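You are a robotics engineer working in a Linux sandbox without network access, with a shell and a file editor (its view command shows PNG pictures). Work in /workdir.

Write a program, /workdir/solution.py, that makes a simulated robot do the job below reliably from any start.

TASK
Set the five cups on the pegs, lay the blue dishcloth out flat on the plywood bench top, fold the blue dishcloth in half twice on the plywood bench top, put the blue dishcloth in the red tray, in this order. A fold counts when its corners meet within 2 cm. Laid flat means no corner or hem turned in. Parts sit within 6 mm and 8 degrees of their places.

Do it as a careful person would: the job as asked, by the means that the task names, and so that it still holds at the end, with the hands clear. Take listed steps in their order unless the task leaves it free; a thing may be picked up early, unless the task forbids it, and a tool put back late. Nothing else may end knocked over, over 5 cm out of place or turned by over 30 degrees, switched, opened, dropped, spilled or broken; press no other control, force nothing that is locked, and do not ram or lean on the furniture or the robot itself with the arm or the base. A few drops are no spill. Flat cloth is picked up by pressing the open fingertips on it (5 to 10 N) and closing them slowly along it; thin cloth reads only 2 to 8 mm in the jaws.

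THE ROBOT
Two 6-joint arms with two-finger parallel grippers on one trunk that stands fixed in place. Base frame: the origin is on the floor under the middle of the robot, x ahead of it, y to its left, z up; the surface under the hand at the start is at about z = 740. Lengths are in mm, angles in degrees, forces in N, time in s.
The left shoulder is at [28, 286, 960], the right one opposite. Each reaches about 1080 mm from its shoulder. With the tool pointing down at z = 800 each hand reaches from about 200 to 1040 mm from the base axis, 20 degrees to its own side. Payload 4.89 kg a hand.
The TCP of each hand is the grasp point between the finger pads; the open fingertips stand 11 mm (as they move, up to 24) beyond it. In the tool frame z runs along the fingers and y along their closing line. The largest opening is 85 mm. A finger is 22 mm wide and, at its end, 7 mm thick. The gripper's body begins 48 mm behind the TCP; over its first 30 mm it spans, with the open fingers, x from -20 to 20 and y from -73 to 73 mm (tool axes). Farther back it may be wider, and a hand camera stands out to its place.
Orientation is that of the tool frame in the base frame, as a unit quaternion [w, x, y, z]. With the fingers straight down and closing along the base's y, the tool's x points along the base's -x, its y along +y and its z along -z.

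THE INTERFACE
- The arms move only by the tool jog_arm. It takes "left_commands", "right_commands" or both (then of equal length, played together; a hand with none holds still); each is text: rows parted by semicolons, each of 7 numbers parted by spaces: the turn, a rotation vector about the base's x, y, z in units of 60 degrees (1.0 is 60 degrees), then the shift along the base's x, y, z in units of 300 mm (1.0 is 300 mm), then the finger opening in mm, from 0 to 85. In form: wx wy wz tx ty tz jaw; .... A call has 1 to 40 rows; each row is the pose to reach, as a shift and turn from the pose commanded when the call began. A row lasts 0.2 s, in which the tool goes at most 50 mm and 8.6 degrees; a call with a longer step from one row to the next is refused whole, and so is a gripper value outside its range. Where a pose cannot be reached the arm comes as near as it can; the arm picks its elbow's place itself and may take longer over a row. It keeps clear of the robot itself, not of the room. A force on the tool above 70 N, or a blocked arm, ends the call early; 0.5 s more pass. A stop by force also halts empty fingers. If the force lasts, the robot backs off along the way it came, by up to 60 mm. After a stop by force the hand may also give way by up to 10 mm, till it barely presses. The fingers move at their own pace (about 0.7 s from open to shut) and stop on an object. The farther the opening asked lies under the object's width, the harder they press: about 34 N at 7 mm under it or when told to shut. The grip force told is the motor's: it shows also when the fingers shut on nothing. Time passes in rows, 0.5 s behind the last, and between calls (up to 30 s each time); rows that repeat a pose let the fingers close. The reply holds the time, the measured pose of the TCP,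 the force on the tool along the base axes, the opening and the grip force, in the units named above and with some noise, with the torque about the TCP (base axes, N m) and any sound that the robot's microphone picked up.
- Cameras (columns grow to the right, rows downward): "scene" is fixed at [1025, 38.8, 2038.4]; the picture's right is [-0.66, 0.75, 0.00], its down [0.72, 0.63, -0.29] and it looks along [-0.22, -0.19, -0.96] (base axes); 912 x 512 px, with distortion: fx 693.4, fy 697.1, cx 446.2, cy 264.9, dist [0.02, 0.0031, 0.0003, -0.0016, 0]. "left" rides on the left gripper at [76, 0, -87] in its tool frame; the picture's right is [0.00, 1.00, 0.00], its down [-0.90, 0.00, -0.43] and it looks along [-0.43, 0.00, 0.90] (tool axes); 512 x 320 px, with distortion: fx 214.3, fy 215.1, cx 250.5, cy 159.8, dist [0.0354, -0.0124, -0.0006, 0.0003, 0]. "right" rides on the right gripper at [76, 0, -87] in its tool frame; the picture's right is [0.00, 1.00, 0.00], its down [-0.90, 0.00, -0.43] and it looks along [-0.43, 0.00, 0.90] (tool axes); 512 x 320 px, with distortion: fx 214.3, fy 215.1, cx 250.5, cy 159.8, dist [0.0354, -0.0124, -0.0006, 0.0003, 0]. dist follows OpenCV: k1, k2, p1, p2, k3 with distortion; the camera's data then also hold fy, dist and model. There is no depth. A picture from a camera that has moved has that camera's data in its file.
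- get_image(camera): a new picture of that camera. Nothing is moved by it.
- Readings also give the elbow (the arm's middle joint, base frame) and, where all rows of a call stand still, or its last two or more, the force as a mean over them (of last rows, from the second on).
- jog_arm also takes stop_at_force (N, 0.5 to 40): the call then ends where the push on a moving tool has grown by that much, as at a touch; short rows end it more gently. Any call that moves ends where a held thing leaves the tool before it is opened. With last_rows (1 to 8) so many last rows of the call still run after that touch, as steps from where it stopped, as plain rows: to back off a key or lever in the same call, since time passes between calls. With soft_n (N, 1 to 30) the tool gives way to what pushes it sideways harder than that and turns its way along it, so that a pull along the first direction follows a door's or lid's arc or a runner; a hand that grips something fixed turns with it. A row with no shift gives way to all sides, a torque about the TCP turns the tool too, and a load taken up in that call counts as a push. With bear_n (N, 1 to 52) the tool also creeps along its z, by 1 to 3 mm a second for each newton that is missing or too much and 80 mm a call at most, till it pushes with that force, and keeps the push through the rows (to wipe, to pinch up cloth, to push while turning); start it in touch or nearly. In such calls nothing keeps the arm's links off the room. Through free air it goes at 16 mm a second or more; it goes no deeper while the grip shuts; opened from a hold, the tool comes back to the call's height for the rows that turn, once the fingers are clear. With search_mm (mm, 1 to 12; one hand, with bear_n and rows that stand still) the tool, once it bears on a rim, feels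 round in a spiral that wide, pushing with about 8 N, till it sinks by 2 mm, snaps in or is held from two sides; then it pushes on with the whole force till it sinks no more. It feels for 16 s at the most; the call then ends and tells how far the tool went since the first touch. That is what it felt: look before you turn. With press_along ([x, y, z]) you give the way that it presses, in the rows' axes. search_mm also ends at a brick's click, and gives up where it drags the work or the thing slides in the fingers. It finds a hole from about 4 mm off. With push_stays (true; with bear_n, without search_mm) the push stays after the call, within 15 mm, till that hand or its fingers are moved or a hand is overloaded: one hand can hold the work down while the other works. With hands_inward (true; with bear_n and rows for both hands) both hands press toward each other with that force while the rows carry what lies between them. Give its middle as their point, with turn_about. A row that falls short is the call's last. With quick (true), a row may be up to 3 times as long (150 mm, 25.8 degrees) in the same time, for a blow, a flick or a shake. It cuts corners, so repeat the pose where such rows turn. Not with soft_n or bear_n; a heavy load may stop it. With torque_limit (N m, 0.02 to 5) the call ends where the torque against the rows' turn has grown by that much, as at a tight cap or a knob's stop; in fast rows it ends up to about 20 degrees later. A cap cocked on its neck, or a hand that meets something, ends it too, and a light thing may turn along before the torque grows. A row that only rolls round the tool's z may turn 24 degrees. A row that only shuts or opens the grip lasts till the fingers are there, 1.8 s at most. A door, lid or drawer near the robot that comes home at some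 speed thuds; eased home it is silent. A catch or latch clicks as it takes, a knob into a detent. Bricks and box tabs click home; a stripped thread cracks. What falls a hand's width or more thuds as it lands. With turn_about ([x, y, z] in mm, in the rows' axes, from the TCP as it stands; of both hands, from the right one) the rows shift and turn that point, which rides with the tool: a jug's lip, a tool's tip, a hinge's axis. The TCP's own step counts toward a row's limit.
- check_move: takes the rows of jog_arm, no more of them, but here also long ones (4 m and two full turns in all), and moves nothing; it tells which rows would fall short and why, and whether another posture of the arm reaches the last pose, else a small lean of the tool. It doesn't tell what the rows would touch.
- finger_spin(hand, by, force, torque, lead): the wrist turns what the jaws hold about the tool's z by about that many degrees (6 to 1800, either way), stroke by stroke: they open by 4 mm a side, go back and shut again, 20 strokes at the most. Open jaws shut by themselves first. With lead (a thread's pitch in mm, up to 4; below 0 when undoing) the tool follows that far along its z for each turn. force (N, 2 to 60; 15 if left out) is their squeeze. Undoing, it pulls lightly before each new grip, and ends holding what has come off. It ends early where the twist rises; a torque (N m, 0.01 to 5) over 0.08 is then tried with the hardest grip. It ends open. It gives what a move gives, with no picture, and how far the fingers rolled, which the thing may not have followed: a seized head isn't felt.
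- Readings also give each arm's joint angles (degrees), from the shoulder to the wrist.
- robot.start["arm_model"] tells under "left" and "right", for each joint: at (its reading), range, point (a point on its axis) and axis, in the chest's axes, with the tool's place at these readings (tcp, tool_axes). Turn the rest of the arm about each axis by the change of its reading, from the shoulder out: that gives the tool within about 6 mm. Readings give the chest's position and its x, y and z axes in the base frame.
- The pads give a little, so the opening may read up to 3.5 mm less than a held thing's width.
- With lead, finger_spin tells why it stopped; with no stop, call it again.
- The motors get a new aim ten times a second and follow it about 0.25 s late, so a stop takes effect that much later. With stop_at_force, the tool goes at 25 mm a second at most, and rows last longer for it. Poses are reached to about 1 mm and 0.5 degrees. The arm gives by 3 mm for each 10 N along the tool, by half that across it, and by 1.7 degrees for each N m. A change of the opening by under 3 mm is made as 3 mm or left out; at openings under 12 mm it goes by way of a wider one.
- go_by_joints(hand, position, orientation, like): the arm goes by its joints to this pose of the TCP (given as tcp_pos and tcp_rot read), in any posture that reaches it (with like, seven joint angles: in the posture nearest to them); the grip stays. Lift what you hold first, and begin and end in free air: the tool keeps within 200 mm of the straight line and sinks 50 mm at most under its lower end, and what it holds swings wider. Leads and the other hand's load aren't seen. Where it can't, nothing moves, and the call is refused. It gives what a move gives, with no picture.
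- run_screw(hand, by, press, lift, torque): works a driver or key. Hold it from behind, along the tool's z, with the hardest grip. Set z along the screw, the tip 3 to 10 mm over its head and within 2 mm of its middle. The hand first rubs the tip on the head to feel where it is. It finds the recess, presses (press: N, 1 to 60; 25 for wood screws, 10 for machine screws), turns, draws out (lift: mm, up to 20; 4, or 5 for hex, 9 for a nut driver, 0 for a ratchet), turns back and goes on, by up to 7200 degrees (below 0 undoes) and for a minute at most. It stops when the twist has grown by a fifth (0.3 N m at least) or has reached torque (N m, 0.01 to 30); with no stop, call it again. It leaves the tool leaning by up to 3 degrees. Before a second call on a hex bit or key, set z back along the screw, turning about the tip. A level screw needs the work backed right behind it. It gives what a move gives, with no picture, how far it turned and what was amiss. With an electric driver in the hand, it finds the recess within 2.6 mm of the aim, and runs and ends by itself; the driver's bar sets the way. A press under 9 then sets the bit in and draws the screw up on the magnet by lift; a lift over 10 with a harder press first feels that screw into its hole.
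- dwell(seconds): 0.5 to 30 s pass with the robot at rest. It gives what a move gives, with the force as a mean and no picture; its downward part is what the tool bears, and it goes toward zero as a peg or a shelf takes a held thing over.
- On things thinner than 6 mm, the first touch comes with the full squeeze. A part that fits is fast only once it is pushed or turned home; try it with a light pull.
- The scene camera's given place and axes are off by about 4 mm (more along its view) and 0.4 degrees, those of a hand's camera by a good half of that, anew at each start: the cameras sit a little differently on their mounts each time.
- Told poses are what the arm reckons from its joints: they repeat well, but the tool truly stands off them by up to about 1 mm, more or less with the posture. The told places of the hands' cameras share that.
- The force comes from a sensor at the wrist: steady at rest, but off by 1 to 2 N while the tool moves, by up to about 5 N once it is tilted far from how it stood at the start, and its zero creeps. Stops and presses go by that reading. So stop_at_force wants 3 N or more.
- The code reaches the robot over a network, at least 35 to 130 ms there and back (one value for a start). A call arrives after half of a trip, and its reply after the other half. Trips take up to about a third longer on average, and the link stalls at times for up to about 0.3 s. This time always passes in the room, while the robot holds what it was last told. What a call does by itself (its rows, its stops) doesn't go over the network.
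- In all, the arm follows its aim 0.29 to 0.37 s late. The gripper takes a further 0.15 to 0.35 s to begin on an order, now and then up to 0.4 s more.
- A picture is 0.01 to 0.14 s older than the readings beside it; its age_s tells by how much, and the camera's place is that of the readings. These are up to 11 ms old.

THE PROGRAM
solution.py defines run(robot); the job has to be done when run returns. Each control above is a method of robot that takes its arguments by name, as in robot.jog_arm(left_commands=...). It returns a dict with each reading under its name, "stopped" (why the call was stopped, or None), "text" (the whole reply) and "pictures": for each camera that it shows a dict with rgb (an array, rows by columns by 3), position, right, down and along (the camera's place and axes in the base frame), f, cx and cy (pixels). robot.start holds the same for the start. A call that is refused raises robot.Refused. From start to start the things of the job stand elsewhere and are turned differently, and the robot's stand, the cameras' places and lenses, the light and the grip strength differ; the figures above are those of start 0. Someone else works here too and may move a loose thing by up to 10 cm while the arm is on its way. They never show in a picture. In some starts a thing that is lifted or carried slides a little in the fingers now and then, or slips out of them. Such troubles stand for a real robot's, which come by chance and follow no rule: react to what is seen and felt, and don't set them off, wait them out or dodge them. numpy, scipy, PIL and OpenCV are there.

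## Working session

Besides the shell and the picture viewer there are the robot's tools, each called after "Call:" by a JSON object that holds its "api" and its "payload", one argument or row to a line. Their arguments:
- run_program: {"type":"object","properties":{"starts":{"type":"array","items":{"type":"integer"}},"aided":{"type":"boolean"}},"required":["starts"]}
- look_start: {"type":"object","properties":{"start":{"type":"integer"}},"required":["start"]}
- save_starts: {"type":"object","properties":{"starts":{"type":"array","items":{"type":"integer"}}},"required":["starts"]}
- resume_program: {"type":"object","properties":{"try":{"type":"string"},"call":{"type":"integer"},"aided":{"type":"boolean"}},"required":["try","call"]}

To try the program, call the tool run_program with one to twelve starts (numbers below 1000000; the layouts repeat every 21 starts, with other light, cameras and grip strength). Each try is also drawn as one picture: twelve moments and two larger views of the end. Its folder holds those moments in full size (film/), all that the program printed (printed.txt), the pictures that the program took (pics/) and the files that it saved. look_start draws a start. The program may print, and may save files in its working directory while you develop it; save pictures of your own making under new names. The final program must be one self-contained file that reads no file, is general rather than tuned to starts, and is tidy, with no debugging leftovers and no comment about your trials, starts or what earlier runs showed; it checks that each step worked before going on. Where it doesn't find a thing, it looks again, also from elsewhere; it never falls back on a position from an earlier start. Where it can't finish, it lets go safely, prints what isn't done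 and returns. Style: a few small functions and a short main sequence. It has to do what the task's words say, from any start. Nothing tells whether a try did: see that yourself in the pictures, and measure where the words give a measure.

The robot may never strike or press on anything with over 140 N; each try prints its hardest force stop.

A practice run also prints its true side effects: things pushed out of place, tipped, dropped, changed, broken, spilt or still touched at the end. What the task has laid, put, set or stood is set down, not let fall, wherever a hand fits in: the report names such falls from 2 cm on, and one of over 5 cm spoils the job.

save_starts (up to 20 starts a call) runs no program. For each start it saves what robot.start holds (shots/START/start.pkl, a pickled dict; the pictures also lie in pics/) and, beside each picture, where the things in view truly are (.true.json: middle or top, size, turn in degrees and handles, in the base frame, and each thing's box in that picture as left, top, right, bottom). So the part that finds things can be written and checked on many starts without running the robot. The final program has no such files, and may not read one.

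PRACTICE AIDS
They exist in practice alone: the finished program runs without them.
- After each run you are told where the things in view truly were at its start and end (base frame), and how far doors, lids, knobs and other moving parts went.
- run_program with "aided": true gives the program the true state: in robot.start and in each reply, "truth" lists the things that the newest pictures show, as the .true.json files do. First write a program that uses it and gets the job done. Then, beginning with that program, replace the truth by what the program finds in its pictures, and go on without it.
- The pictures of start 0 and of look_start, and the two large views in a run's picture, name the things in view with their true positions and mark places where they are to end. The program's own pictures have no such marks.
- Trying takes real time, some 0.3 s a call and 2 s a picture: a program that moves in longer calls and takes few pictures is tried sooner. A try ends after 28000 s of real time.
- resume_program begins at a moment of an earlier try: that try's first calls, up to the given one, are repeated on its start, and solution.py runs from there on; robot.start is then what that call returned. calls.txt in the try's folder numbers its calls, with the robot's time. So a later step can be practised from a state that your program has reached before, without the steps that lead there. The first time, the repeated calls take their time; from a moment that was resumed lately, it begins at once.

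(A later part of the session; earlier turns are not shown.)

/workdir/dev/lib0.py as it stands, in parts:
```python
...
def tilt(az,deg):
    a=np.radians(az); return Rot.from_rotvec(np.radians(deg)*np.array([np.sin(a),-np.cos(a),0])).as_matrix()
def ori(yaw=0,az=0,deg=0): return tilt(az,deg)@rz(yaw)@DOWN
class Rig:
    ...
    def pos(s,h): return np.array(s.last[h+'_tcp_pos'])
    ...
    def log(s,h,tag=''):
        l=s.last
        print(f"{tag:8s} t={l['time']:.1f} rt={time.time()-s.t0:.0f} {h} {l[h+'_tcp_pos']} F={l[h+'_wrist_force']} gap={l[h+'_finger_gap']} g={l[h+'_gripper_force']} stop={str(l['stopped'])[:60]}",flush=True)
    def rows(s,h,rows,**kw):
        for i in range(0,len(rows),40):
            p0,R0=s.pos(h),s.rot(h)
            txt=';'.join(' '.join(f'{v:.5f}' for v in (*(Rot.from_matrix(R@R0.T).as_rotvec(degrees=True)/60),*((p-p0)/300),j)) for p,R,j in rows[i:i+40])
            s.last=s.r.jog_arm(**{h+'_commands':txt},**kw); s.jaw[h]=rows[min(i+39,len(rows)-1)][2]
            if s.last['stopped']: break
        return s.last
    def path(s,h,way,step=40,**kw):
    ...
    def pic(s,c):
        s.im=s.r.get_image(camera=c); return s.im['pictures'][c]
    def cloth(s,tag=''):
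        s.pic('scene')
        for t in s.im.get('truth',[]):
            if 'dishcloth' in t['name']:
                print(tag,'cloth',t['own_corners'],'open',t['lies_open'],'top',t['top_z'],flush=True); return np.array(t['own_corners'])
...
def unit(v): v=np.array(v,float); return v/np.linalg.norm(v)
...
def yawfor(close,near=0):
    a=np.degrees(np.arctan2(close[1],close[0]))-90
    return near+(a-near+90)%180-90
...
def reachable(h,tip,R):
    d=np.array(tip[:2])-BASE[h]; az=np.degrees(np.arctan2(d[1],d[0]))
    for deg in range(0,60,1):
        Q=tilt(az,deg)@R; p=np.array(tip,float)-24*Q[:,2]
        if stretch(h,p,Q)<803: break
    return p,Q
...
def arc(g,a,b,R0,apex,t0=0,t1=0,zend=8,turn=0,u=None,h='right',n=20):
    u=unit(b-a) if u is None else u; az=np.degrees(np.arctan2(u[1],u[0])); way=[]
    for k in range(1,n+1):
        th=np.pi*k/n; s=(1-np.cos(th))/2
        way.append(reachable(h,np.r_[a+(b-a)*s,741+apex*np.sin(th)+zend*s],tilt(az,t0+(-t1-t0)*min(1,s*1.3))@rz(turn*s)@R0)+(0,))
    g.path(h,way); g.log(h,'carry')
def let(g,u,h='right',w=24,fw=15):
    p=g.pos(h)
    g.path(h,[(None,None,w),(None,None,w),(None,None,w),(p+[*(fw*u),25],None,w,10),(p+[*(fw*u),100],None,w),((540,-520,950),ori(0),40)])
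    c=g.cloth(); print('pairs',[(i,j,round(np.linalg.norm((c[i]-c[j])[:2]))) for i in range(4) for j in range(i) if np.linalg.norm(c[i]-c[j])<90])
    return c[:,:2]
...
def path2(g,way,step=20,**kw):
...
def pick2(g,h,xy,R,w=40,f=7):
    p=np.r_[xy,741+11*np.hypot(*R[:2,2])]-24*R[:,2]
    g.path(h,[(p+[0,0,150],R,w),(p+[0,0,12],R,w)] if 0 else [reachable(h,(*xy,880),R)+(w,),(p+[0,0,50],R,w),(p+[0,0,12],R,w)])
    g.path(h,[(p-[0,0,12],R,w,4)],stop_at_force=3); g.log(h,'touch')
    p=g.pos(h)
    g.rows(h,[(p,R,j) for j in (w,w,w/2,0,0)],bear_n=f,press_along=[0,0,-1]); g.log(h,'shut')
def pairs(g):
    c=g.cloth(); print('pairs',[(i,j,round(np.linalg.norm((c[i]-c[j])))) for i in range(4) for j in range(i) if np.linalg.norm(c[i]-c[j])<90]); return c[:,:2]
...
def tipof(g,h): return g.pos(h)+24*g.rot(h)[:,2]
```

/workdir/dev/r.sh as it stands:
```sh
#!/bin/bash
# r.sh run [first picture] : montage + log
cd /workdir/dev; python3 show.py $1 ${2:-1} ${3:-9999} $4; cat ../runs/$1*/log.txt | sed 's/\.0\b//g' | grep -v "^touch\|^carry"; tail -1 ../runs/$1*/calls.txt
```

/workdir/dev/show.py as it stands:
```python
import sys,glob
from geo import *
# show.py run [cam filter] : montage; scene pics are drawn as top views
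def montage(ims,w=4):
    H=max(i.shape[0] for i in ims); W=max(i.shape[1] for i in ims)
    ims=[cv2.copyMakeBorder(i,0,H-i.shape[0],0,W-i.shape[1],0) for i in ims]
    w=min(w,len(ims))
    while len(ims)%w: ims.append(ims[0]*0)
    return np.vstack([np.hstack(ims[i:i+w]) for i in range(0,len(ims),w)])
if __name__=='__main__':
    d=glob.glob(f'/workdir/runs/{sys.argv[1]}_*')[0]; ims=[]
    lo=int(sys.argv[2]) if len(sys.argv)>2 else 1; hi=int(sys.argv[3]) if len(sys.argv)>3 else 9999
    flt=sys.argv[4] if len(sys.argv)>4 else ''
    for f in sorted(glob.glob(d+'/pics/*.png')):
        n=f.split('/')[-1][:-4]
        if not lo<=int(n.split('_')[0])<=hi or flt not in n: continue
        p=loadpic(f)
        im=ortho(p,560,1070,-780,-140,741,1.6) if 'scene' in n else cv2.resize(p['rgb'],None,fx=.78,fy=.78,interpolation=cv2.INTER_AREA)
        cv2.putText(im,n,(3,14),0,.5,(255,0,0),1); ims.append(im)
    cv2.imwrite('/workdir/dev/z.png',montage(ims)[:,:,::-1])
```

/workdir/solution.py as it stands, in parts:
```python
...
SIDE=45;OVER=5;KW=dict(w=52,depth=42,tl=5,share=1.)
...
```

```bash
cd /workdir/dev; ./r.sh 017
```

```text
 cloth [[613, -295, 742], [595, -590, 741], [605, -592, 741], [602, -301, 748]] open 0.48 top 758
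shut     t=298.4 rt=10 right [647.8, -555.1, 765.1] F=[0.8, -1.7, 7.2] gap=3.6 g=38.2 stop=None
shut cloth [[613, -295, 742], [615, -576, 749], [611, -556, 745], [602, -301, 747]] open 0.44 top 765
 cloth [[613, -295, 742], [634, -274, 753], [616, -306, 760], [601, -302, 746]] open 0.23 top 776
pairs [(1, 0, 32), (2, 0, 21), (2, 1, 37), (3, 0, 14), (3, 1, 44), (3, 2, 21)]
 cloth [[612, -295, 742], [621, -269, 741], [620, -300, 772], [599, -302, 743]] open 0.26 top 774
pairs [(1, 0, 28), (2, 0, 9), (2, 1, 31), (3, 0, 15), (3, 1, 40), (3, 2, 21)]
129 309.6 s get_image
```

View /workdir/dev/z.png

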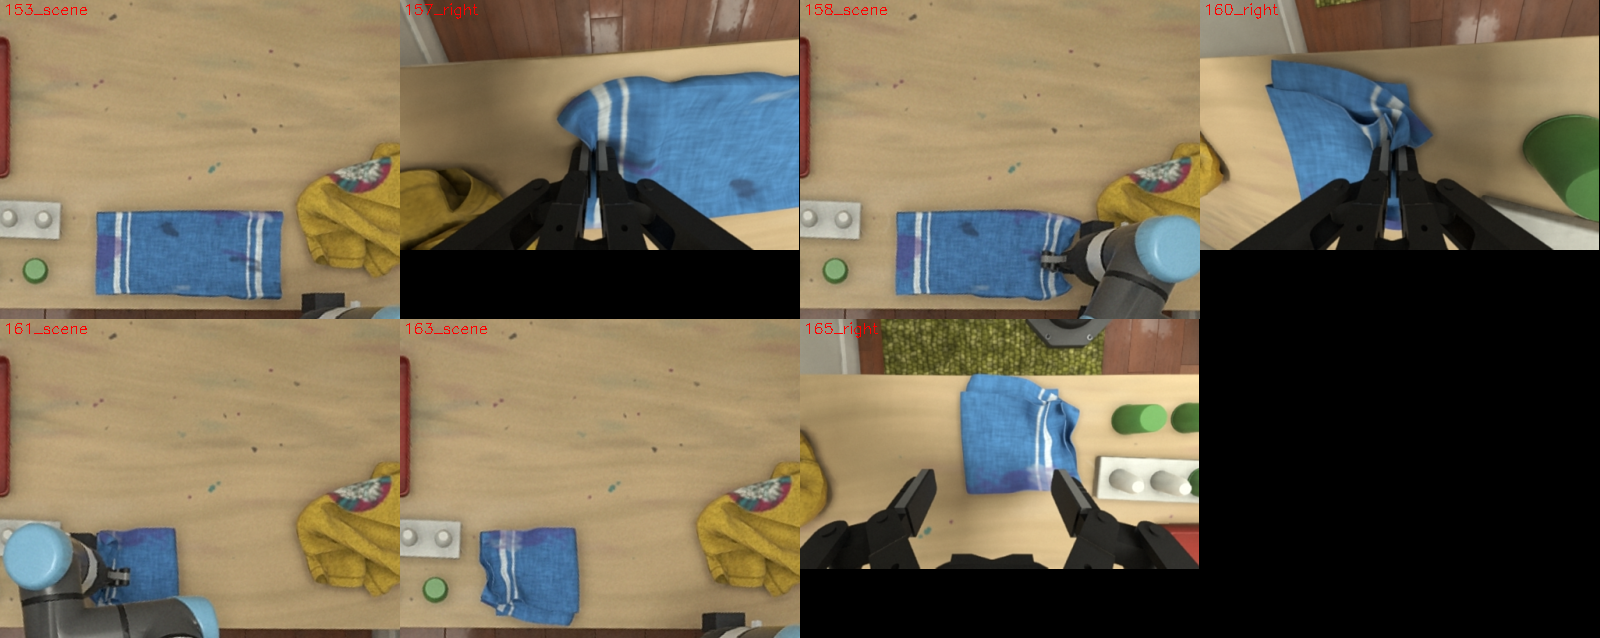

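```bash
cd /workdir/dev; cat > e15.py <<'E'
def pinch3(g,h,xy,u,w,f,dz,share=0,n=5):
    az=np.degrees(np.arctan2(u[1],u[0])); R0=ori(yawfor(u,0))
    def R(j): return tilt(az,min(18,np.degrees(np.arcsin(min(1,dz/(j+7))))))@R0
    p=np.r_[xy,741]-24*R(w)[:,2]
    g.path(h,[(p+[0,0,60],R(w),w),(p+[0,0,14],R(w),w)])
    g.path(h,[(p-[0,0,12],R(w),w,4)],stop_at_force=3); g.log(h,'touch')
    t=tipof(g,h)
    js=[w,w]+list(np.linspace(w,0,n+1)[1:])+[0]
    g.rows(h,[(t+np.r_[u*share*(w-j)/2,0]-24*R(j)[:,2],R(j),j) for j in js],bear_n=f,press_along=[0,0,-1]); g.log(h,'shut')
def test(g,u,w):
    h='right'; g.pic(h); g.cloth('shut'); p=g.pos(h)
    g.path(h,[(p+[*(15*u),45],None,0)],15); g.cloth('lift'); g.pic(h); g.log(h)
    g.path(h,[(p+[0,0,6],None,0)],15); return let(g,u,fw=0,w=w)
def run(robot):
    g=Rig(robot); c=g.cloth()[:,:2]
    h='right'; u=unit(c[0]-c[1]); v=np.array([u[1],-u[0]])
    pinch3(g,h,(c[1]+c[2])/2+50*v+14*u,v,50,10,0); c=test(g,u,50)
    pinch3(g,h,(c[0]+c[3])/2+50*v-17*u,-u,50,10,3.5); c=test(g,-u,50)
E
cat lib0.py e15.py > ../solution.py
```

```text
(no output)
```

Call:
{"api": "resume_program", "payload": {
  "try": "014_start14",
  "call": 116,
  "aided": true
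}}

```text
start 14: the program ran to its end; ended at 324 s after 23 calls; force stops 0; side effects: none; picture: runs/018_start14/film.png
truly, at the start (base frame, mm): cup drainer middle [723.0, -99.0, 761.0], turned -92.0 degrees; green dosing cup middle [780.0, 202.0, 760.0], turned -180.0 degrees; green dosing cup middle [640.0, -15.0, 760.0], turned 157.0 degrees; green dosing cup middle [636.0, -117.0, 760.0], turned 170.0 degrees; green dosing cup middle [638.0, -197.0, 760.0], turned -165.0 degrees; green dosing cup middle [663.0, -283.0, 760.0], turned -143.0 degrees; blue dishcloth middle [929.0, -295.0, 758.0], its own corners [[879.0, -240.0, 741.0], [873.0, -370.0, 742.0], [950.0, -396.0, 741.0], [980.0, -167.0, 741.0]], 34% lying open; plywood bench top top [888.0, -286.0, 740.0], turned -90.0 degrees; cloth tray top [896.0, -45.0, 744.0], turned -90.0 degrees; white squeeze bottle middle [748.0, 140.0, 778.0], turned -82.0 degrees; purple tip cap middle [663.0, 237.0, 748.0], turned -180.0 degrees; pink nozzle middle [728.0, 227.0, 757.0], turned -180.0 degrees; purple squeeze bottle middle [838.0, 140.0, 778.0], turned -101.0 degrees; black tip cap middle [663.0, 292.0, 748.0], turned -180.0 degrees; white nozzle middle [728.0, 289.0, 757.0], turned 180.0 degrees; white tip cap middle [663.0, 347.0, 748.0], turned -180.0 degrees
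truly, at the end (base frame, mm): cup drainer middle [723.0, -99.0, 761.0], turned -92.0 degrees; green dosing cup middle [780.0, 202.0, 760.0], turned -180.0 degrees; green dosing cup middle [640.0, -15.0, 760.0], turned 157.0 degrees; green dosing cup middle [636.0, -117.0, 760.0], turned 170.0 degrees; green dosing cup middle [638.0, -197.0, 760.0], turned -165.0 degrees; green dosing cup middle [723.0, -98.0, 772.0], turned -142.0 degrees; blue dishcloth middle [663.0, -451.0, 744.0], its own corners [[612.0, -306.0, 744.0], [607.0, -594.0, 741.0], [635.0, -595.0, 742.0], [600.0, -311.0, 747.0]], 47% lying open; plywood bench top top [888.0, -286.0, 740.0], turned -90.0 degrees; cloth tray top [896.0, -45.0, 744.0], turned -90.0 degrees; white squeeze bottle middle [748.0, 140.0, 778.0], turned -82.0 degrees; purple tip cap middle [663.0, 237.0, 748.0], turned -180.0 degrees; pink nozzle middle [728.0, 227.0, 757.0], turned -180.0 degrees; black tip cap middle [663.0, 292.0, 748.0], turned -180.0 degrees; yellow t-shirt middle [744.0, -735.0, 764.0], its own corners (two of the hem, then the upper outer ends) [[737.0, -705.0, 741.0], [725.0, -727.0, 741.0], [768.0, -784.0, 741.0], [664.0, -718.0, 747.0]], the middle of its top edge [805.0, -734.0, 750.0], 23% lying open; white nozzle middle [728.0, 289.0, 757.0], turned 180.0 degrees; purple squeeze bottle middle [838.0, 140.0, 778.0], turned -101.0 degrees
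```

```bash
cd /workdir/dev; ./r.sh 018 154
```

```text
 cloth [[613, -295, 742], [595, -590, 741], [605, -592, 741], [602, -301, 748]] open 0.48 top 758
shut     t=300.9 rt=11 right [650.7, -580.4, 766.1] F=[-1.3, 0.3, 10.1] gap=3.6 g=37.9 stop=None
shut cloth [[611, -306, 744], [616, -597, 746], [624, -595, 741], [602, -307, 747]] open 0.44 top 763
lift cloth [[612, -306, 744], [638, -571, 744], [654, -579, 755], [602, -307, 746]] open 0.41 top 802
         t=302.4 rt=17 right [651.4, -564.2, 806.8] F=[0.3, -0.1, -0.7] gap=3.6 g=37.5 stop=None
 cloth [[611, -309, 744], [612, -595, 741], [636, -596, 741], [601, -310, 746]] open 0.47 top 761
pairs [(2, 1, 24), (3, 0, 10)]
shut     t=316.3 rt=34 right [655.9, -321.1, 766.2] F=[-0.8, 1.1, 12.5] gap=3.2 g=38.1 stop=None
shut cloth [[617, -309, 747], [611, -595, 741], [636, -596, 741], [606, -314, 749]] open 0.45 top 764
lift cloth [[617, -322, 786], [611, -595, 741], [636, -596, 741], [603, -329, 783]] open 0.44 top 804
         t=317.9 rt=41 right [654.3, -337.2, 805.9] F=[-0.3, -0.2, 0.2] gap=2 g=37.2 stop=None
 cloth [[612, -306, 744], [607, -594, 741], [635, -595, 742], [600, -311, 747]] open 0.47 top 760
pairs [(2, 1, 28), (3, 0, 13)]
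139 323.6 s get_image
```

View /workdir/dev/z.png

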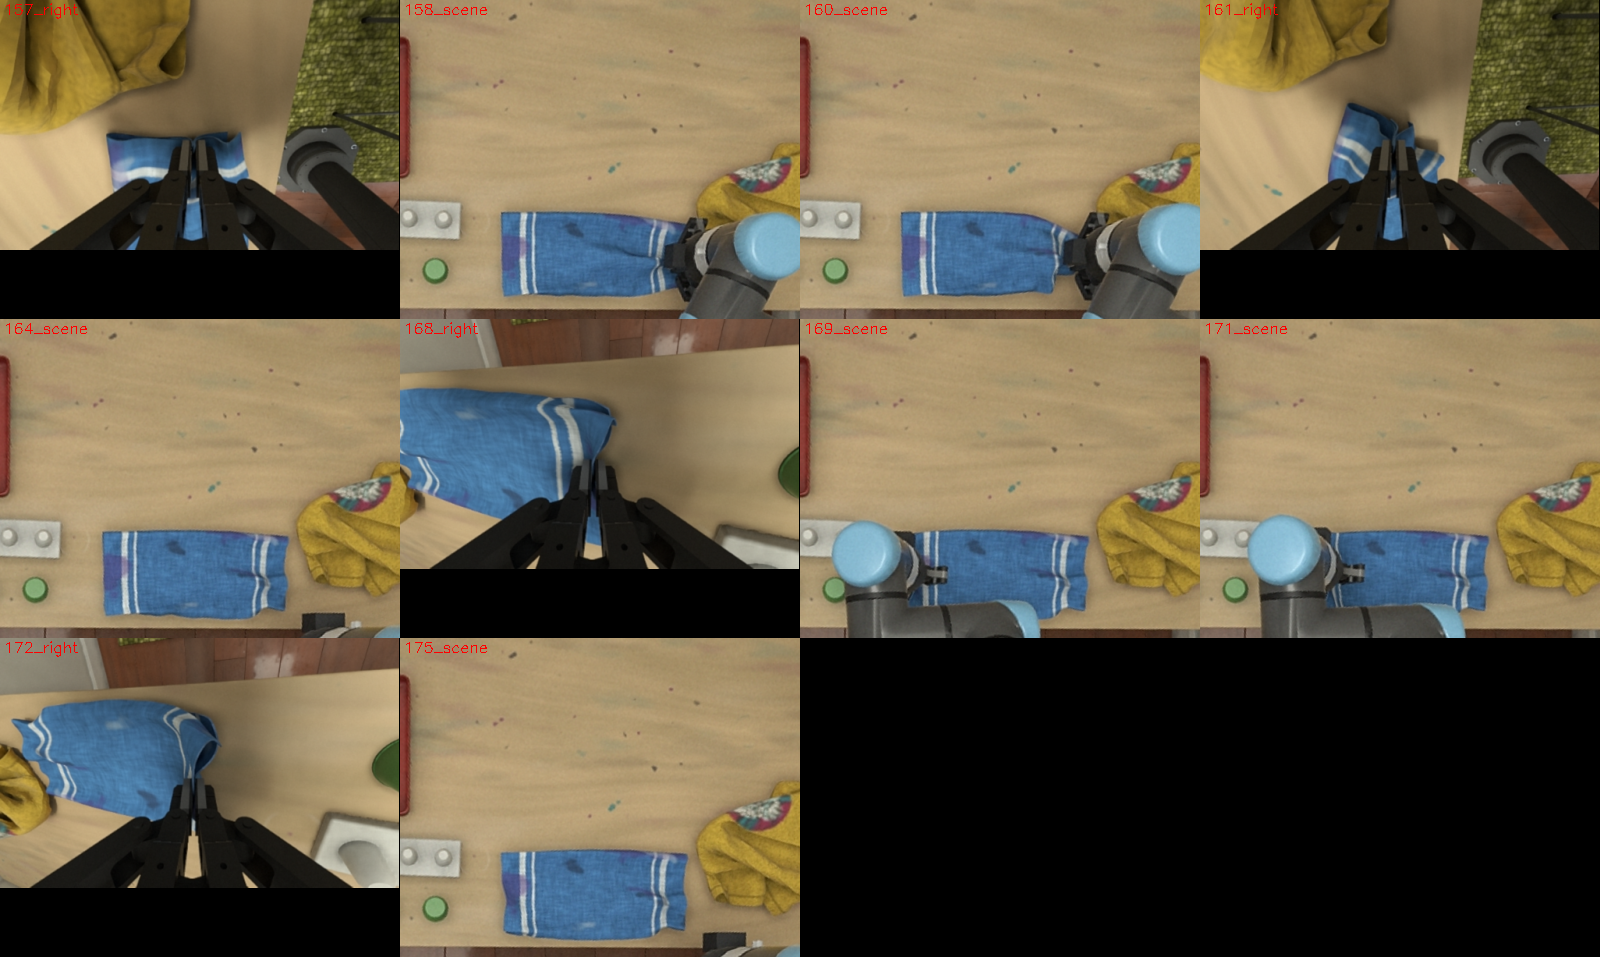

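```bash
cd /workdir/dev; sed -n 1,10p e15.py | head -9 >> lib0.py; tail -10 lib0.py | head -3; cat > e16.py <<'E'
def run(robot):
    g=Rig(robot); c=g.cloth()[:,:2]
    h='right'; u=unit(c[0]-c[1]); v=np.array([u[1],-u[0]])
    a=(c[1]+c[2])/2+50*v+17*u
    pinch3(g,h,a,u,50,10,3.5); g.pic(h); g.cloth('shut'); R0=ori(yawfor(u,0))
    if MODE=='flip':
        b=(c[0]+c[3])/2+50*v-10*u
        arc(g,a,b,R0,100,t0=18,t1=20,u=u,zend=12); g.pic(h); pairs(g); c=let(g,u,fw=5,w=30)
    else:
        def at(s,z,t=18): return reachable(h,(*(a+s*u),741+z),tilt(90,t)@R0)+(0,)
        g.path(h,[at(10,50),at(40,200),at(20,330)],25); g.cloth('hang'); g.pic(h)
        g.path(h,[at(20,295),at(50,260),at(160,150)],15); g.cloth('half'); g.pic(h)
        g.path(h,[at(145,120),at(85,55)],15); c=g.cloth('near')[:,:2]; g.pic(h)
        b=(c[0]+c[3])/2+50*v+10*u; s=(b-a)@u; a=b-s*u
        g.path(h,[at(s+15,22),at(s,10)],10); g.pic(h); pairs(g); c=let(g,u,fw=0,w=40)
    m=c.mean(0)
    g.path('right',[((690,m[1],870),ori(0,180,20),85)]); g.pic('right')
E
(cat lib0.py; echo "MODE='flip'"; cat e16.py) > ../solution.py
```

```text
def tipof(g,h): return g.pos(h)+24*g.rot(h)[:,2]
def pinch3(g,h,xy,u,w,f,dz,share=0,n=5):
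    az=np.degrees(np.arctan2(u[1],u[0])); R0=ori(yawfor(u,0))
```

Call:
{"api": "resume_program", "payload": {
  "try": "014_start14",
  "call": 116,
  "aided": true
}}

```text
start 14: the program ran to its end; ended at 311 s after 13 calls; force stops 0; side effects: none; picture: runs/019_start14/film.png
truly, at the start (base frame, mm): cup drainer middle [723.0, -99.0, 761.0], turned -92.0 degrees; green dosing cup middle [780.0, 202.0, 760.0], turned -180.0 degrees; green dosing cup middle [640.0, -15.0, 760.0], turned 157.0 degrees; green dosing cup middle [636.0, -117.0, 760.0], turned 170.0 degrees; green dosing cup middle [638.0, -197.0, 760.0], turned -165.0 degrees; green dosing cup middle [663.0, -283.0, 760.0], turned -143.0 degrees; blue dishcloth middle [929.0, -295.0, 758.0], its own corners [[879.0, -240.0, 741.0], [873.0, -370.0, 742.0], [950.0, -396.0, 741.0], [980.0, -167.0, 741.0]], 34% lying open; plywood bench top top [888.0, -286.0, 740.0], turned -90.0 degrees; cloth tray top [896.0, -45.0, 744.0], turned -90.0 degrees; white squeeze bottle middle [748.0, 140.0, 778.0], turned -82.0 degrees; purple tip cap middle [663.0, 237.0, 748.0], turned -180.0 degrees; pink nozzle middle [728.0, 227.0, 757.0], turned -180.0 degrees; purple squeeze bottle middle [838.0, 140.0, 778.0], turned -101.0 degrees; black tip cap middle [663.0, 292.0, 748.0], turned -180.0 degrees; white nozzle middle [728.0, 289.0, 757.0], turned 180.0 degrees; white tip cap middle [663.0, 347.0, 748.0], turned -180.0 degrees
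truly, at the end (base frame, mm): cup drainer middle [723.0, -99.0, 761.0], turned -92.0 degrees; green dosing cup middle [780.0, 202.0, 760.0], turned -180.0 degrees; green dosing cup middle [640.0, -15.0, 760.0], turned 157.0 degrees; green dosing cup middle [636.0, -117.0, 760.0], turned 170.0 degrees; green dosing cup middle [638.0, -197.0, 760.0], turned -165.0 degrees; green dosing cup middle [723.0, -98.0, 772.0], turned -142.0 degrees; blue dishcloth middle [660.0, -361.0, 748.0], its own corners [[612.0, -292.0, 742.0], [590.0, -283.0, 763.0], [616.0, -296.0, 766.0], [600.0, -299.0, 742.0]], 27% lying open; cloth tray top [896.0, -45.0, 744.0], turned -90.0 degrees; white squeeze bottle middle [748.0, 140.0, 778.0], turned -82.0 degrees; purple tip cap middle [663.0, 237.0, 748.0], turned -180.0 degrees; pink nozzle middle [728.0, 227.0, 757.0], turned -180.0 degrees; black tip cap middle [663.0, 292.0, 748.0], turned -180.0 degrees; red tray middle [896.0, -45.0, 752.0], turned -90.0 degrees; white nozzle middle [728.0, 289.0, 757.0], turned 180.0 degrees; purple squeeze bottle middle [838.0, 140.0, 778.0], turned -101.0 degrees; white tip cap middle [663.0, 347.0, 748.0], turned -180.0 degrees
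```

```bash
cd /workdir/dev; ./r.sh 019 154; cp z.png z1.png; (cat lib0.py; echo "MODE='z'"; cat e16.py) > ../solution.py
```

```text
 cloth [[613, -295, 742], [595, -590, 741], [605, -592, 741], [602, -301, 748]] open 0.48 top 758
shut     t=298.1 rt=9 right [652.2, -584.8, 765.4] F=[2.8, 2, 10.5] gap=2.4 g=38.2 stop=None
shut cloth [[612, -300, 742], [594, -592, 741], [612, -594, 741], [601, -305, 746]] open 0.47 top 758
 cloth [[611, -298, 742], [636, -334, 775], [642, -329, 768], [599, -305, 744]] open 0.26 top 777
pairs [(1, 0, 55), (2, 0, 51), (2, 1, 10), (3, 0, 14), (3, 1, 56), (3, 2, 55)]
 cloth [[612, -292, 742], [590, -283, 763], [616, -296, 766], [600, -299, 742]] open 0.27 top 769
pairs [(1, 0, 24), (2, 0, 6), (2, 1, 29), (3, 0, 14), (3, 1, 19), (3, 2, 16)]
129 311.0 s get_image
```

Call:
{"api": "resume_program", "payload": {
  "try": "014_start14",
  "call": 116,
  "aided": true
}}

```text
start 14: the program ran to its end; ended at 317 s after 22 calls; force stops 0; side effects: none; picture: runs/020_start14/film.png
truly, at the start (base frame, mm): cup drainer middle [723.0, -99.0, 761.0], turned -92.0 degrees; green dosing cup middle [780.0, 202.0, 760.0], turned -180.0 degrees; green dosing cup middle [640.0, -15.0, 760.0], turned 157.0 degrees; green dosing cup middle [636.0, -117.0, 760.0], turned 170.0 degrees; green dosing cup middle [638.0, -197.0, 760.0], turned -165.0 degrees; green dosing cup middle [663.0, -283.0, 760.0], turned -143.0 degrees; blue dishcloth middle [929.0, -295.0, 758.0], its own corners [[879.0, -240.0, 741.0], [873.0, -370.0, 742.0], [950.0, -396.0, 741.0], [980.0, -167.0, 741.0]], 34% lying open; plywood bench top top [888.0, -286.0, 740.0], turned -90.0 degrees; cloth tray top [896.0, -45.0, 744.0], turned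 -90.0 degrees; white squeeze bottle middle [748.0, 140.0, 778.0], turned -82.0 degrees; purple tip cap middle [663.0, 237.0, 748.0], turned -180.0 degrees; pink nozzle middle [728.0, 227.0, 757.0], turned -180.0 degrees; purple squeeze bottle middle [838.0, 140.0, 778.0], turned -101.0 degrees; black tip cap middle [663.0, 292.0, 748.0], turned -180.0 degrees; white nozzle middle [728.0, 289.0, 757.0], turned 180.0 degrees; white tip cap middle [663.0, 347.0, 748.0], turned -180.0 degrees
truly, at the end (base frame, mm): cup drainer middle [723.0, -99.0, 761.0], turned -92.0 degrees; green dosing cup middle [780.0, 202.0, 760.0], turned -180.0 degrees; green dosing cup middle [640.0, -15.0, 760.0], turned 157.0 degrees; green dosing cup middle [636.0, -117.0, 760.0], turned 170.0 degrees; green dosing cup middle [638.0, -197.0, 760.0], turned -165.0 degrees; green dosing cup middle [723.0, -98.0, 772.0], turned -142.0 degrees; blue dishcloth middle [662.0, -476.0, 757.0], its own corners [[604.0, -538.0, 766.0], [645.0, -544.0, 741.0], [655.0, -541.0, 749.0], [687.0, -537.0, 754.0]], 19% lying open; plywood bench top top [888.0, -286.0, 740.0], turned -90.0 degrees; cloth tray top [896.0, -45.0, 744.0], turned -90.0 degrees; yellow t-shirt middle [744.0, -735.0, 764.0], its own corners (two of the hem, then the upper outer ends) [[737.0, -705.0, 741.0], [725.0, -727.0, 741.0], [768.0, -784.0, 741.0], [664.0, -718.0, 747.0]], the middle of its top edge [805.0, -734.0, 750.0], 23% lying open; white squeeze bottle middle [748.0, 140.0, 778.0], turned -82.0 degrees; purple tip cap middle [663.0, 237.0, 748.0], turned -180.0 degrees; pink nozzle middle [728.0, 227.0, 757.0], turned -180.0 degrees; black tip cap middle [663.0, 292.0, 748.0], turned -180.0 degrees; white nozzle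 middle [728.0, 289.0, 757.0], turned 180.0 degrees; purple squeeze bottle middle [838.0, 140.0, 778.0], turned -101.0 degrees
```

```bash
cd /workdir/dev; ./r.sh 020 154; python3 -c "
import cv2,numpy as np
cv2.imwrite('z.png',np.vstack([cv2.imread('z1.png'),cv2.imread('z.png')]))"
```

```text
 cloth [[613, -295, 742], [595, -590, 741], [605, -592, 741], [602, -301, 748]] open 0.48 top 758
shut     t=298.1 rt=8 right [651.8, -585.8, 765.7] F=[4, 0.3, 12.9] gap=4.1 g=37.7 stop=None
shut cloth [[613, -298, 742], [595, -588, 741], [607, -591, 744], [601, -303, 746]] open 0.48 top 758
hang cloth [[605, -562, 779], [605, -578, 1075], [609, -572, 1071], [594, -567, 777]] open 0.1 top 1075
half cloth [[610, -533, 772], [610, -432, 906], [629, -441, 903], [682, -535, 750]] open 0.18 top 906
near cloth [[608, -534, 770], [600, -504, 804], [627, -512, 792], [681, -536, 752]] open 0.18 top 809
 cloth [[604, -537, 766], [643, -547, 742], [651, -544, 752], [689, -538, 749]] open 0.18 top 808
pairs [(1, 0, 47), (2, 0, 50), (2, 1, 13), (3, 0, 87), (3, 1, 47), (3, 2, 39)]
 cloth [[604, -538, 766], [645, -544, 741], [655, -541, 749], [687, -537, 754]] open 0.19 top 801
pairs [(1, 0, 41), (2, 0, 51), (2, 1, 10), (3, 0, 83), (3, 1, 43), (3, 2, 32)]
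138 317.1 s get_image
```

View /workdir/dev/z.png

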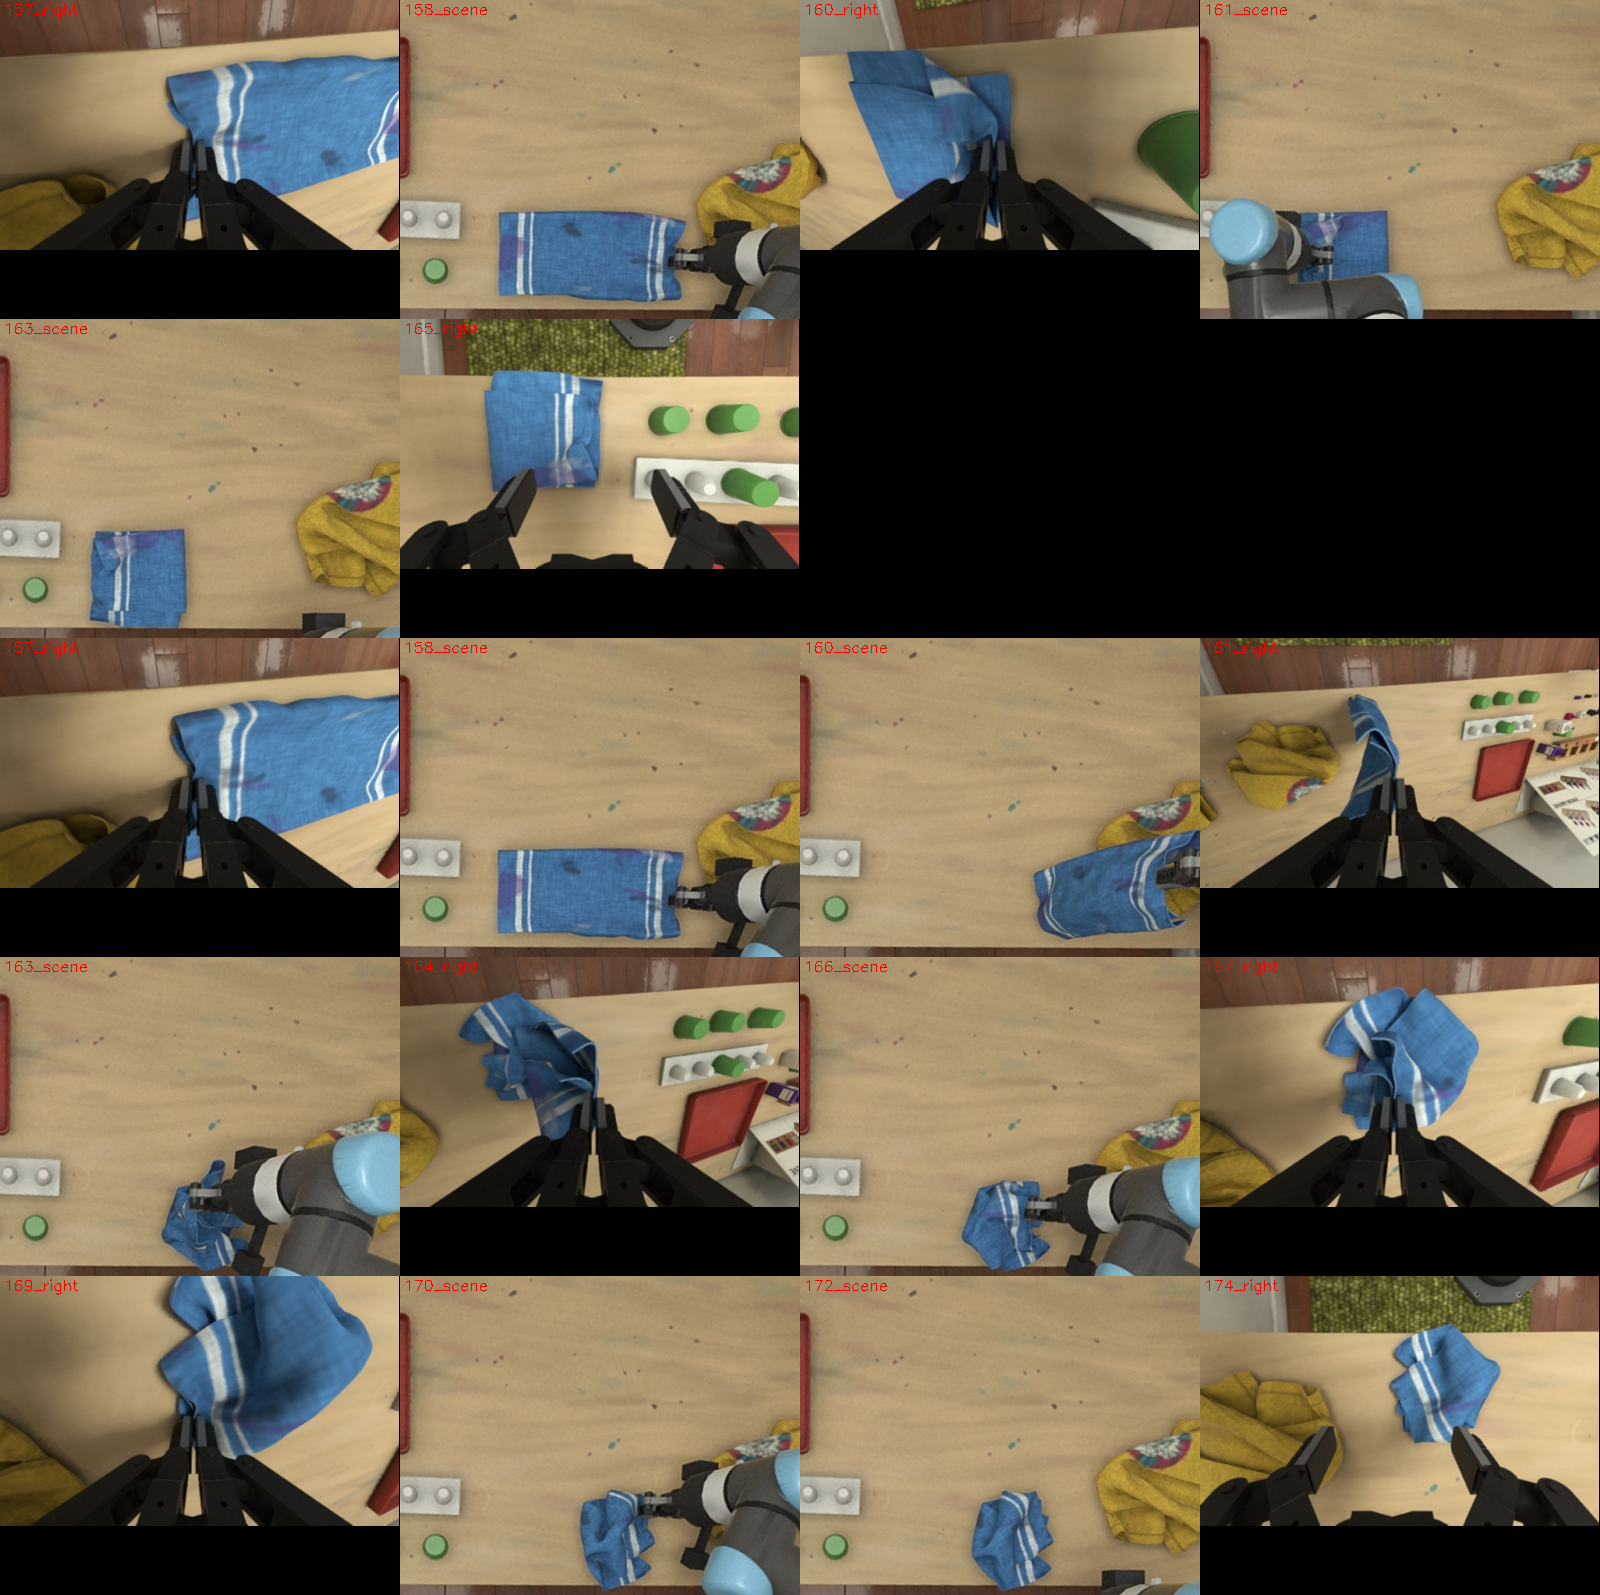

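```bash
cd /workdir/dev; cat >> lib0.py <<'E'
def pat(g,h,pts,u,w=50,f=8):
    R=ori(yawfor(u,0))
    for xy in pts:
        g.path(h,[((*xy,805),R,w),((*xy,775),R,w,15)])
        g.path(h,[((*xy,755),R,w,4)],stop_at_force=f)
        g.path(h,[((*xy,805),R,w)])
def park(g): g.path('right',[((540,-520,950),ori(0),40)])
E
cat > e17.py <<'E'
def run(robot):
    g=Rig(robot); c=g.cloth()[:,:2]
    h='right'; u=unit(c[0]-c[1]); v=np.array([u[1],-u[0]])
    if CREASE:
        pat(g,h,[(c[1]+c[2])/2+122*v+s*u for s in (45,145,245)],u,44); park(g); c=g.cloth('pat')[:,:2]
    a=(c[1]+c[2])/2+SIDE*v+17*u
    pinch3(g,h,a,u,50,10,3.5); g.pic(h); g.cloth('shut'); R0=ori(yawfor(u,0))
    b=(c[0]+c[3])/2+SIDE*v-12*u
    arc(g,a,b,R0,100,t0=18,t1=20,u=u,zend=12); g.pic(h); pairs(g); c=let(g,u,fw=5,w=30)
    m=c.mean(0)
    g.path('right',[((690,m[1],870),ori(0,180,20),85)]); g.pic('right')
    pat(g,h,[m-125*u+s*v for s in (40,110)]+[m-15*u+40*v],v,36); park(g); pairs(g)
    g.path('right',[((690,m[1],870),ori(0,180,20),85)]); g.pic('right')
E
(cat lib0.py; echo "SIDE=20;CREASE=0"; cat e17.py) > ../solution.py
cat > r2.sh <<'E'
#!/bin/bash
cd /workdir/dev; i=0; for r in $1; do ./r.sh $r $2 $3 $4; cp z.png z_$i.png; i=$((i+1)); done
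python3 -c "
import cv2,numpy as np
a=[cv2.imread(f'z_{k}.png') for k in range($i)]; W=max(x.shape[1] for x in a)
cv2.imwrite('z.png',np.vstack([cv2.copyMakeBorder(x,0,4,0,W-x.shape[1],0) for x in a]))"
E
chmod +x r2.sh
```

```text
(no output)
```

Call:
{"api": "resume_program", "payload": {
  "try": "014_start14",
  "call": 116,
  "aided": true
}}

```text
start 14: the program ran to its end; ended at 330 s after 26 calls; force stops 0; side effects: none; picture: runs/021_start14/film.png
truly, at the start (base frame, mm): cup drainer middle [723.0, -99.0, 761.0], turned -92.0 degrees; green dosing cup middle [780.0, 202.0, 760.0], turned -180.0 degrees; green dosing cup middle [640.0, -15.0, 760.0], turned 157.0 degrees; green dosing cup middle [636.0, -117.0, 760.0], turned 170.0 degrees; green dosing cup middle [638.0, -197.0, 760.0], turned -165.0 degrees; green dosing cup middle [663.0, -283.0, 760.0], turned -143.0 degrees; blue dishcloth middle [929.0, -295.0, 758.0], its own corners [[879.0, -240.0, 741.0], [873.0, -370.0, 742.0], [950.0, -396.0, 741.0], [980.0, -167.0, 741.0]], 34% lying open; plywood bench top top [888.0, -286.0, 740.0], turned -90.0 degrees; cloth tray top [896.0, -45.0, 744.0], turned -90.0 degrees; white squeeze bottle middle [748.0, 140.0, 778.0], turned -82.0 degrees; purple tip cap middle [663.0, 237.0, 748.0], turned -180.0 degrees; pink nozzle middle [728.0, 227.0, 757.0], turned -180.0 degrees; purple squeeze bottle middle [838.0, 140.0, 778.0], turned -101.0 degrees; black tip cap middle [663.0, 292.0, 748.0], turned -180.0 degrees; white nozzle middle [728.0, 289.0, 757.0], turned 180.0 degrees; white tip cap middle [663.0, 347.0, 748.0], turned -180.0 degrees
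truly, at the end (base frame, mm): cup drainer middle [723.0, -99.0, 761.0], turned -92.0 degrees; green dosing cup middle [780.0, 202.0, 760.0], turned -180.0 degrees; green dosing cup middle [640.0, -15.0, 760.0], turned 157.0 degrees; green dosing cup middle [636.0, -117.0, 760.0], turned 170.0 degrees; green dosing cup middle [638.0, -197.0, 760.0], turned -165.0 degrees; green dosing cup middle [723.0, -98.0, 772.0], turned -142.0 degrees; blue dishcloth middle [652.0, -367.0, 748.0], its own corners [[604.0, -312.0, 742.0], [596.0, -275.0, 752.0], [611.0, -290.0, 758.0], [592.0, -317.0, 742.0]], 24% lying open; plywood bench top top [888.0, -286.0, 740.0], turned -90.0 degrees; cloth tray top [896.0, -45.0, 744.0], turned -90.0 degrees; white squeeze bottle middle [748.0, 140.0, 778.0], turned -82.0 degrees; purple tip cap middle [663.0, 237.0, 748.0], turned -180.0 degrees; pink nozzle middle [728.0, 227.0, 757.0], turned -180.0 degrees; black tip cap middle [663.0, 292.0, 748.0], turned -180.0 degrees; red tray middle [896.0, -45.0, 752.0], turned -90.0 degrees; white nozzle middle [728.0, 289.0, 757.0], turned 180.0 degrees; purple squeeze bottle middle [838.0, 140.0, 778.0], turned -101.0 degrees
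```

```bash
cd /workdir/dev; (cat lib0.py; echo "SIDE=30;CREASE=1"; cat e17.py) > ../solution.py
```

```text
(no output)
```

Call:
{"api": "resume_program", "payload": {
  "try": "014_start14",
  "call": 116,
  "aided": true
}}

```text
start 14: the program ran to its end; ended at 349 s after 37 calls; force stops 0; side effects: none; picture: runs/022_start14/film.png
truly, at the start (base frame, mm): cup drainer middle [723.0, -99.0, 761.0], turned -92.0 degrees; green dosing cup middle [780.0, 202.0, 760.0], turned -180.0 degrees; green dosing cup middle [640.0, -15.0, 760.0], turned 157.0 degrees; green dosing cup middle [636.0, -117.0, 760.0], turned 170.0 degrees; green dosing cup middle [638.0, -197.0, 760.0], turned -165.0 degrees; green dosing cup middle [663.0, -283.0, 760.0], turned -143.0 degrees; blue dishcloth middle [929.0, -295.0, 758.0], its own corners [[879.0, -240.0, 741.0], [873.0, -370.0, 742.0], [950.0, -396.0, 741.0], [980.0, -167.0, 741.0]], 34% lying open; plywood bench top top [888.0, -286.0, 740.0], turned -90.0 degrees; cloth tray top [896.0, -45.0, 744.0], turned -90.0 degrees; white squeeze bottle middle [748.0, 140.0, 778.0], turned -82.0 degrees; purple tip cap middle [663.0, 237.0, 748.0], turned -180.0 degrees; pink nozzle middle [728.0, 227.0, 757.0], turned -180.0 degrees; purple squeeze bottle middle [838.0, 140.0, 778.0], turned -101.0 degrees; black tip cap middle [663.0, 292.0, 748.0], turned -180.0 degrees; white nozzle middle [728.0, 289.0, 757.0], turned 180.0 degrees; white tip cap middle [663.0, 347.0, 748.0], turned -180.0 degrees
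truly, at the end (base frame, mm): cup drainer middle [723.0, -99.0, 761.0], turned -92.0 degrees; green dosing cup middle [780.0, 202.0, 760.0], turned -180.0 degrees; green dosing cup middle [640.0, -15.0, 760.0], turned 157.0 degrees; green dosing cup middle [636.0, -117.0, 760.0], turned 170.0 degrees; green dosing cup middle [638.0, -197.0, 760.0], turned -165.0 degrees; green dosing cup middle [723.0, -98.0, 772.0], turned -142.0 degrees; blue dishcloth middle [657.0, -372.0, 747.0], its own corners [[607.0, -310.0, 742.0], [605.0, -271.0, 748.0], [614.0, -301.0, 750.0], [600.0, -310.0, 741.0]], 26% lying open; plywood bench top top [888.0, -286.0, 740.0], turned -90.0 degrees; cloth tray top [896.0, -45.0, 744.0], turned -90.0 degrees; white squeeze bottle middle [748.0, 140.0, 778.0], turned -82.0 degrees; purple tip cap middle [663.0, 237.0, 748.0], turned -180.0 degrees; pink nozzle middle [728.0, 227.0, 757.0], turned -180.0 degrees; black tip cap middle [663.0, 292.0, 748.0], turned -180.0 degrees; red tray middle [896.0, -45.0, 752.0], turned -90.0 degrees; white nozzle middle [728.0, 289.0, 757.0], turned 180.0 degrees; purple squeeze bottle middle [838.0, 140.0, 778.0], turned -101.0 degrees
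```

```bash
cd /workdir/dev; ./r2.sh "021 022" 154 999 right
```

```text
 cloth [[613, -295, 742], [595, -590, 741], [605, -592, 741], [602, -301, 748]] open 0.48 top 758
shut     t=297.9 rt=9 right [621.5, -584.3, 764.6] F=[0.7, -1.9, 11.6] gap=4.4 g=12.3 stop=None
shut cloth [[605, -311, 742], [603, -596, 753], [609, -578, 742], [594, -316, 746]] open 0.47 top 763
 cloth [[605, -313, 741], [610, -315, 775], [614, -310, 751], [592, -318, 741]] open 0.22 top 784
pairs [(1, 0, 34), (2, 0, 14), (2, 1, 25), (3, 0, 14), (3, 1, 39), (3, 2, 25)]
 cloth [[605, -312, 742], [598, -274, 752], [612, -298, 757], [592, -317, 742]] open 0.24 top 784
pairs [(1, 0, 39), (2, 0, 16), (2, 1, 28), (3, 0, 14), (3, 1, 43), (3, 2, 28)]
 cloth [[604, -312, 742], [596, -275, 752], [611, -290, 758], [592, -317, 742]] open 0.24 top 783
pairs [(1, 0, 39), (2, 0, 28), (2, 1, 22), (3, 0, 13), (3, 1, 43), (3, 2, 37)]
142 330.1 s get_image
 cloth [[613, -295, 742], [595, -590, 741], [605, -592, 741], [602, -301, 748]] open 0.48 top 758
pat cloth [[618, -294, 742], [594, -589, 741], [605, -593, 741], [606, -300, 747]] open 0.49 top 758
shut     t=315.2 rt=28 right [631.1, -586.5, 765.2] F=[0.7, -5.2, 12.5] gap=8.3 g=36.2 stop=None
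shut cloth [[607, -312, 743], [600, -591, 755], [610, -587, 747], [600, -311, 741]] open 0.48 top 757
 cloth [[607, -310, 742], [615, -297, 761], [621, -301, 756], [600, -311, 741]] open 0.24 top 788
pairs [(1, 0, 24), (2, 0, 22), (2, 1, 9), (3, 0, 7), (3, 1, 29), (3, 2, 28)]
 cloth [[606, -310, 743], [606, -280, 749], [619, -300, 756], [600, -311, 741]] open 0.26 top 780
pairs [(1, 0, 30), (2, 0, 16), (2, 1, 24), (3, 0, 6), (3, 1, 32), (3, 2, 22)]
 cloth [[607, -310, 742], [605, -271, 748], [614, -301, 750], [600, -310, 741]] open 0.26 top 784
pairs [(1, 0, 40), (2, 0, 14), (2, 1, 31), (3, 0, 7), (3, 1, 40), (3, 2, 19)]
153 348.6 s get_image
```

View /workdir/dev/z.png

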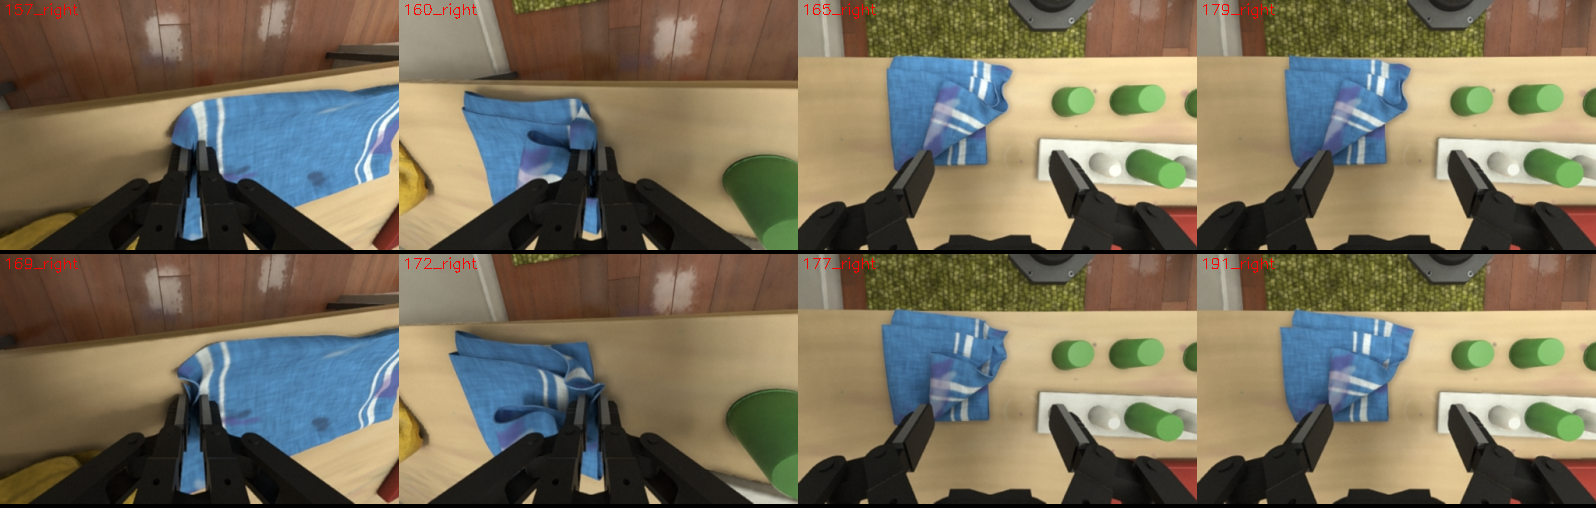

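```bash
cd /workdir/dev; cat > e18.py <<'E'
def run(robot):
    g=Rig(robot)
    c=g.cloth()[:,:2]; u=unit(c[1]-c[0]); v=unit(c[3]-c[0])
    iu,iv=10,14
    P={'left':c[0]+iu*u+iv*v,'right':c[3]+iu*u-iv*v}
    R={h:ori(yawfor(u,0)) for h in P}
    g.path('right',[((860,-500,950),None,40)])
    for h in ('right','left'): pick2(g,h,P[h],R[h]); g.pic(h)
    D=np.linalg.norm(P['left']-P['right']); x0=572; y0=-300
    R={h:ori(0) for h in P}
    def at(s,z,j=0): return {h:reachable(h,(x0+k*D,y0-s,741+z),R[h])+(j,) for h,k in(('left',0),('right',1))}
    path2(g,[{h:reachable(h,(*P[h],780),R[h])+(0,) for h in P},at(40,200),at(0,330)],25); g.cloth('hang'); g.pic('left'); g.pic('right')
    path2(g,[at(-5,295),at(25,265),at(140,155)],15); g.cloth('half'); g.pic('left'); g.pic('right')
    path2(g,[at(125,125),at(60,50)],15); c=g.cloth('near')[:,:2]; g.pic('left'); g.pic('right')
    Q={'left':c[1]+[iv,-2],'right':c[2]+[-iv,-2]}
    def to(dy,z,j): return {h:reachable(h,(Q[h][0],Q[h][1]-dy,741+z),R[h])+(j,) for h in Q}
    path2(g,[to(15,18,0),to(0,8,0)],10); pairs(g)
    path2(g,[to(0,8,30)]*3+[to(0,30,30),to(0,120,30)],20)
    path2(g,[{'left':(np.array([550,100,1000.]),ori(0),40),'right':(np.array([700,-520,950.]),ori(0),40)}],45); pairs(g)
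    g.path('right',[((690,-370,870),ori(0,180,20),85)]); g.pic('right')
E
cat lib0.py e18.py > ../solution.py
```

```text
(no output)
```

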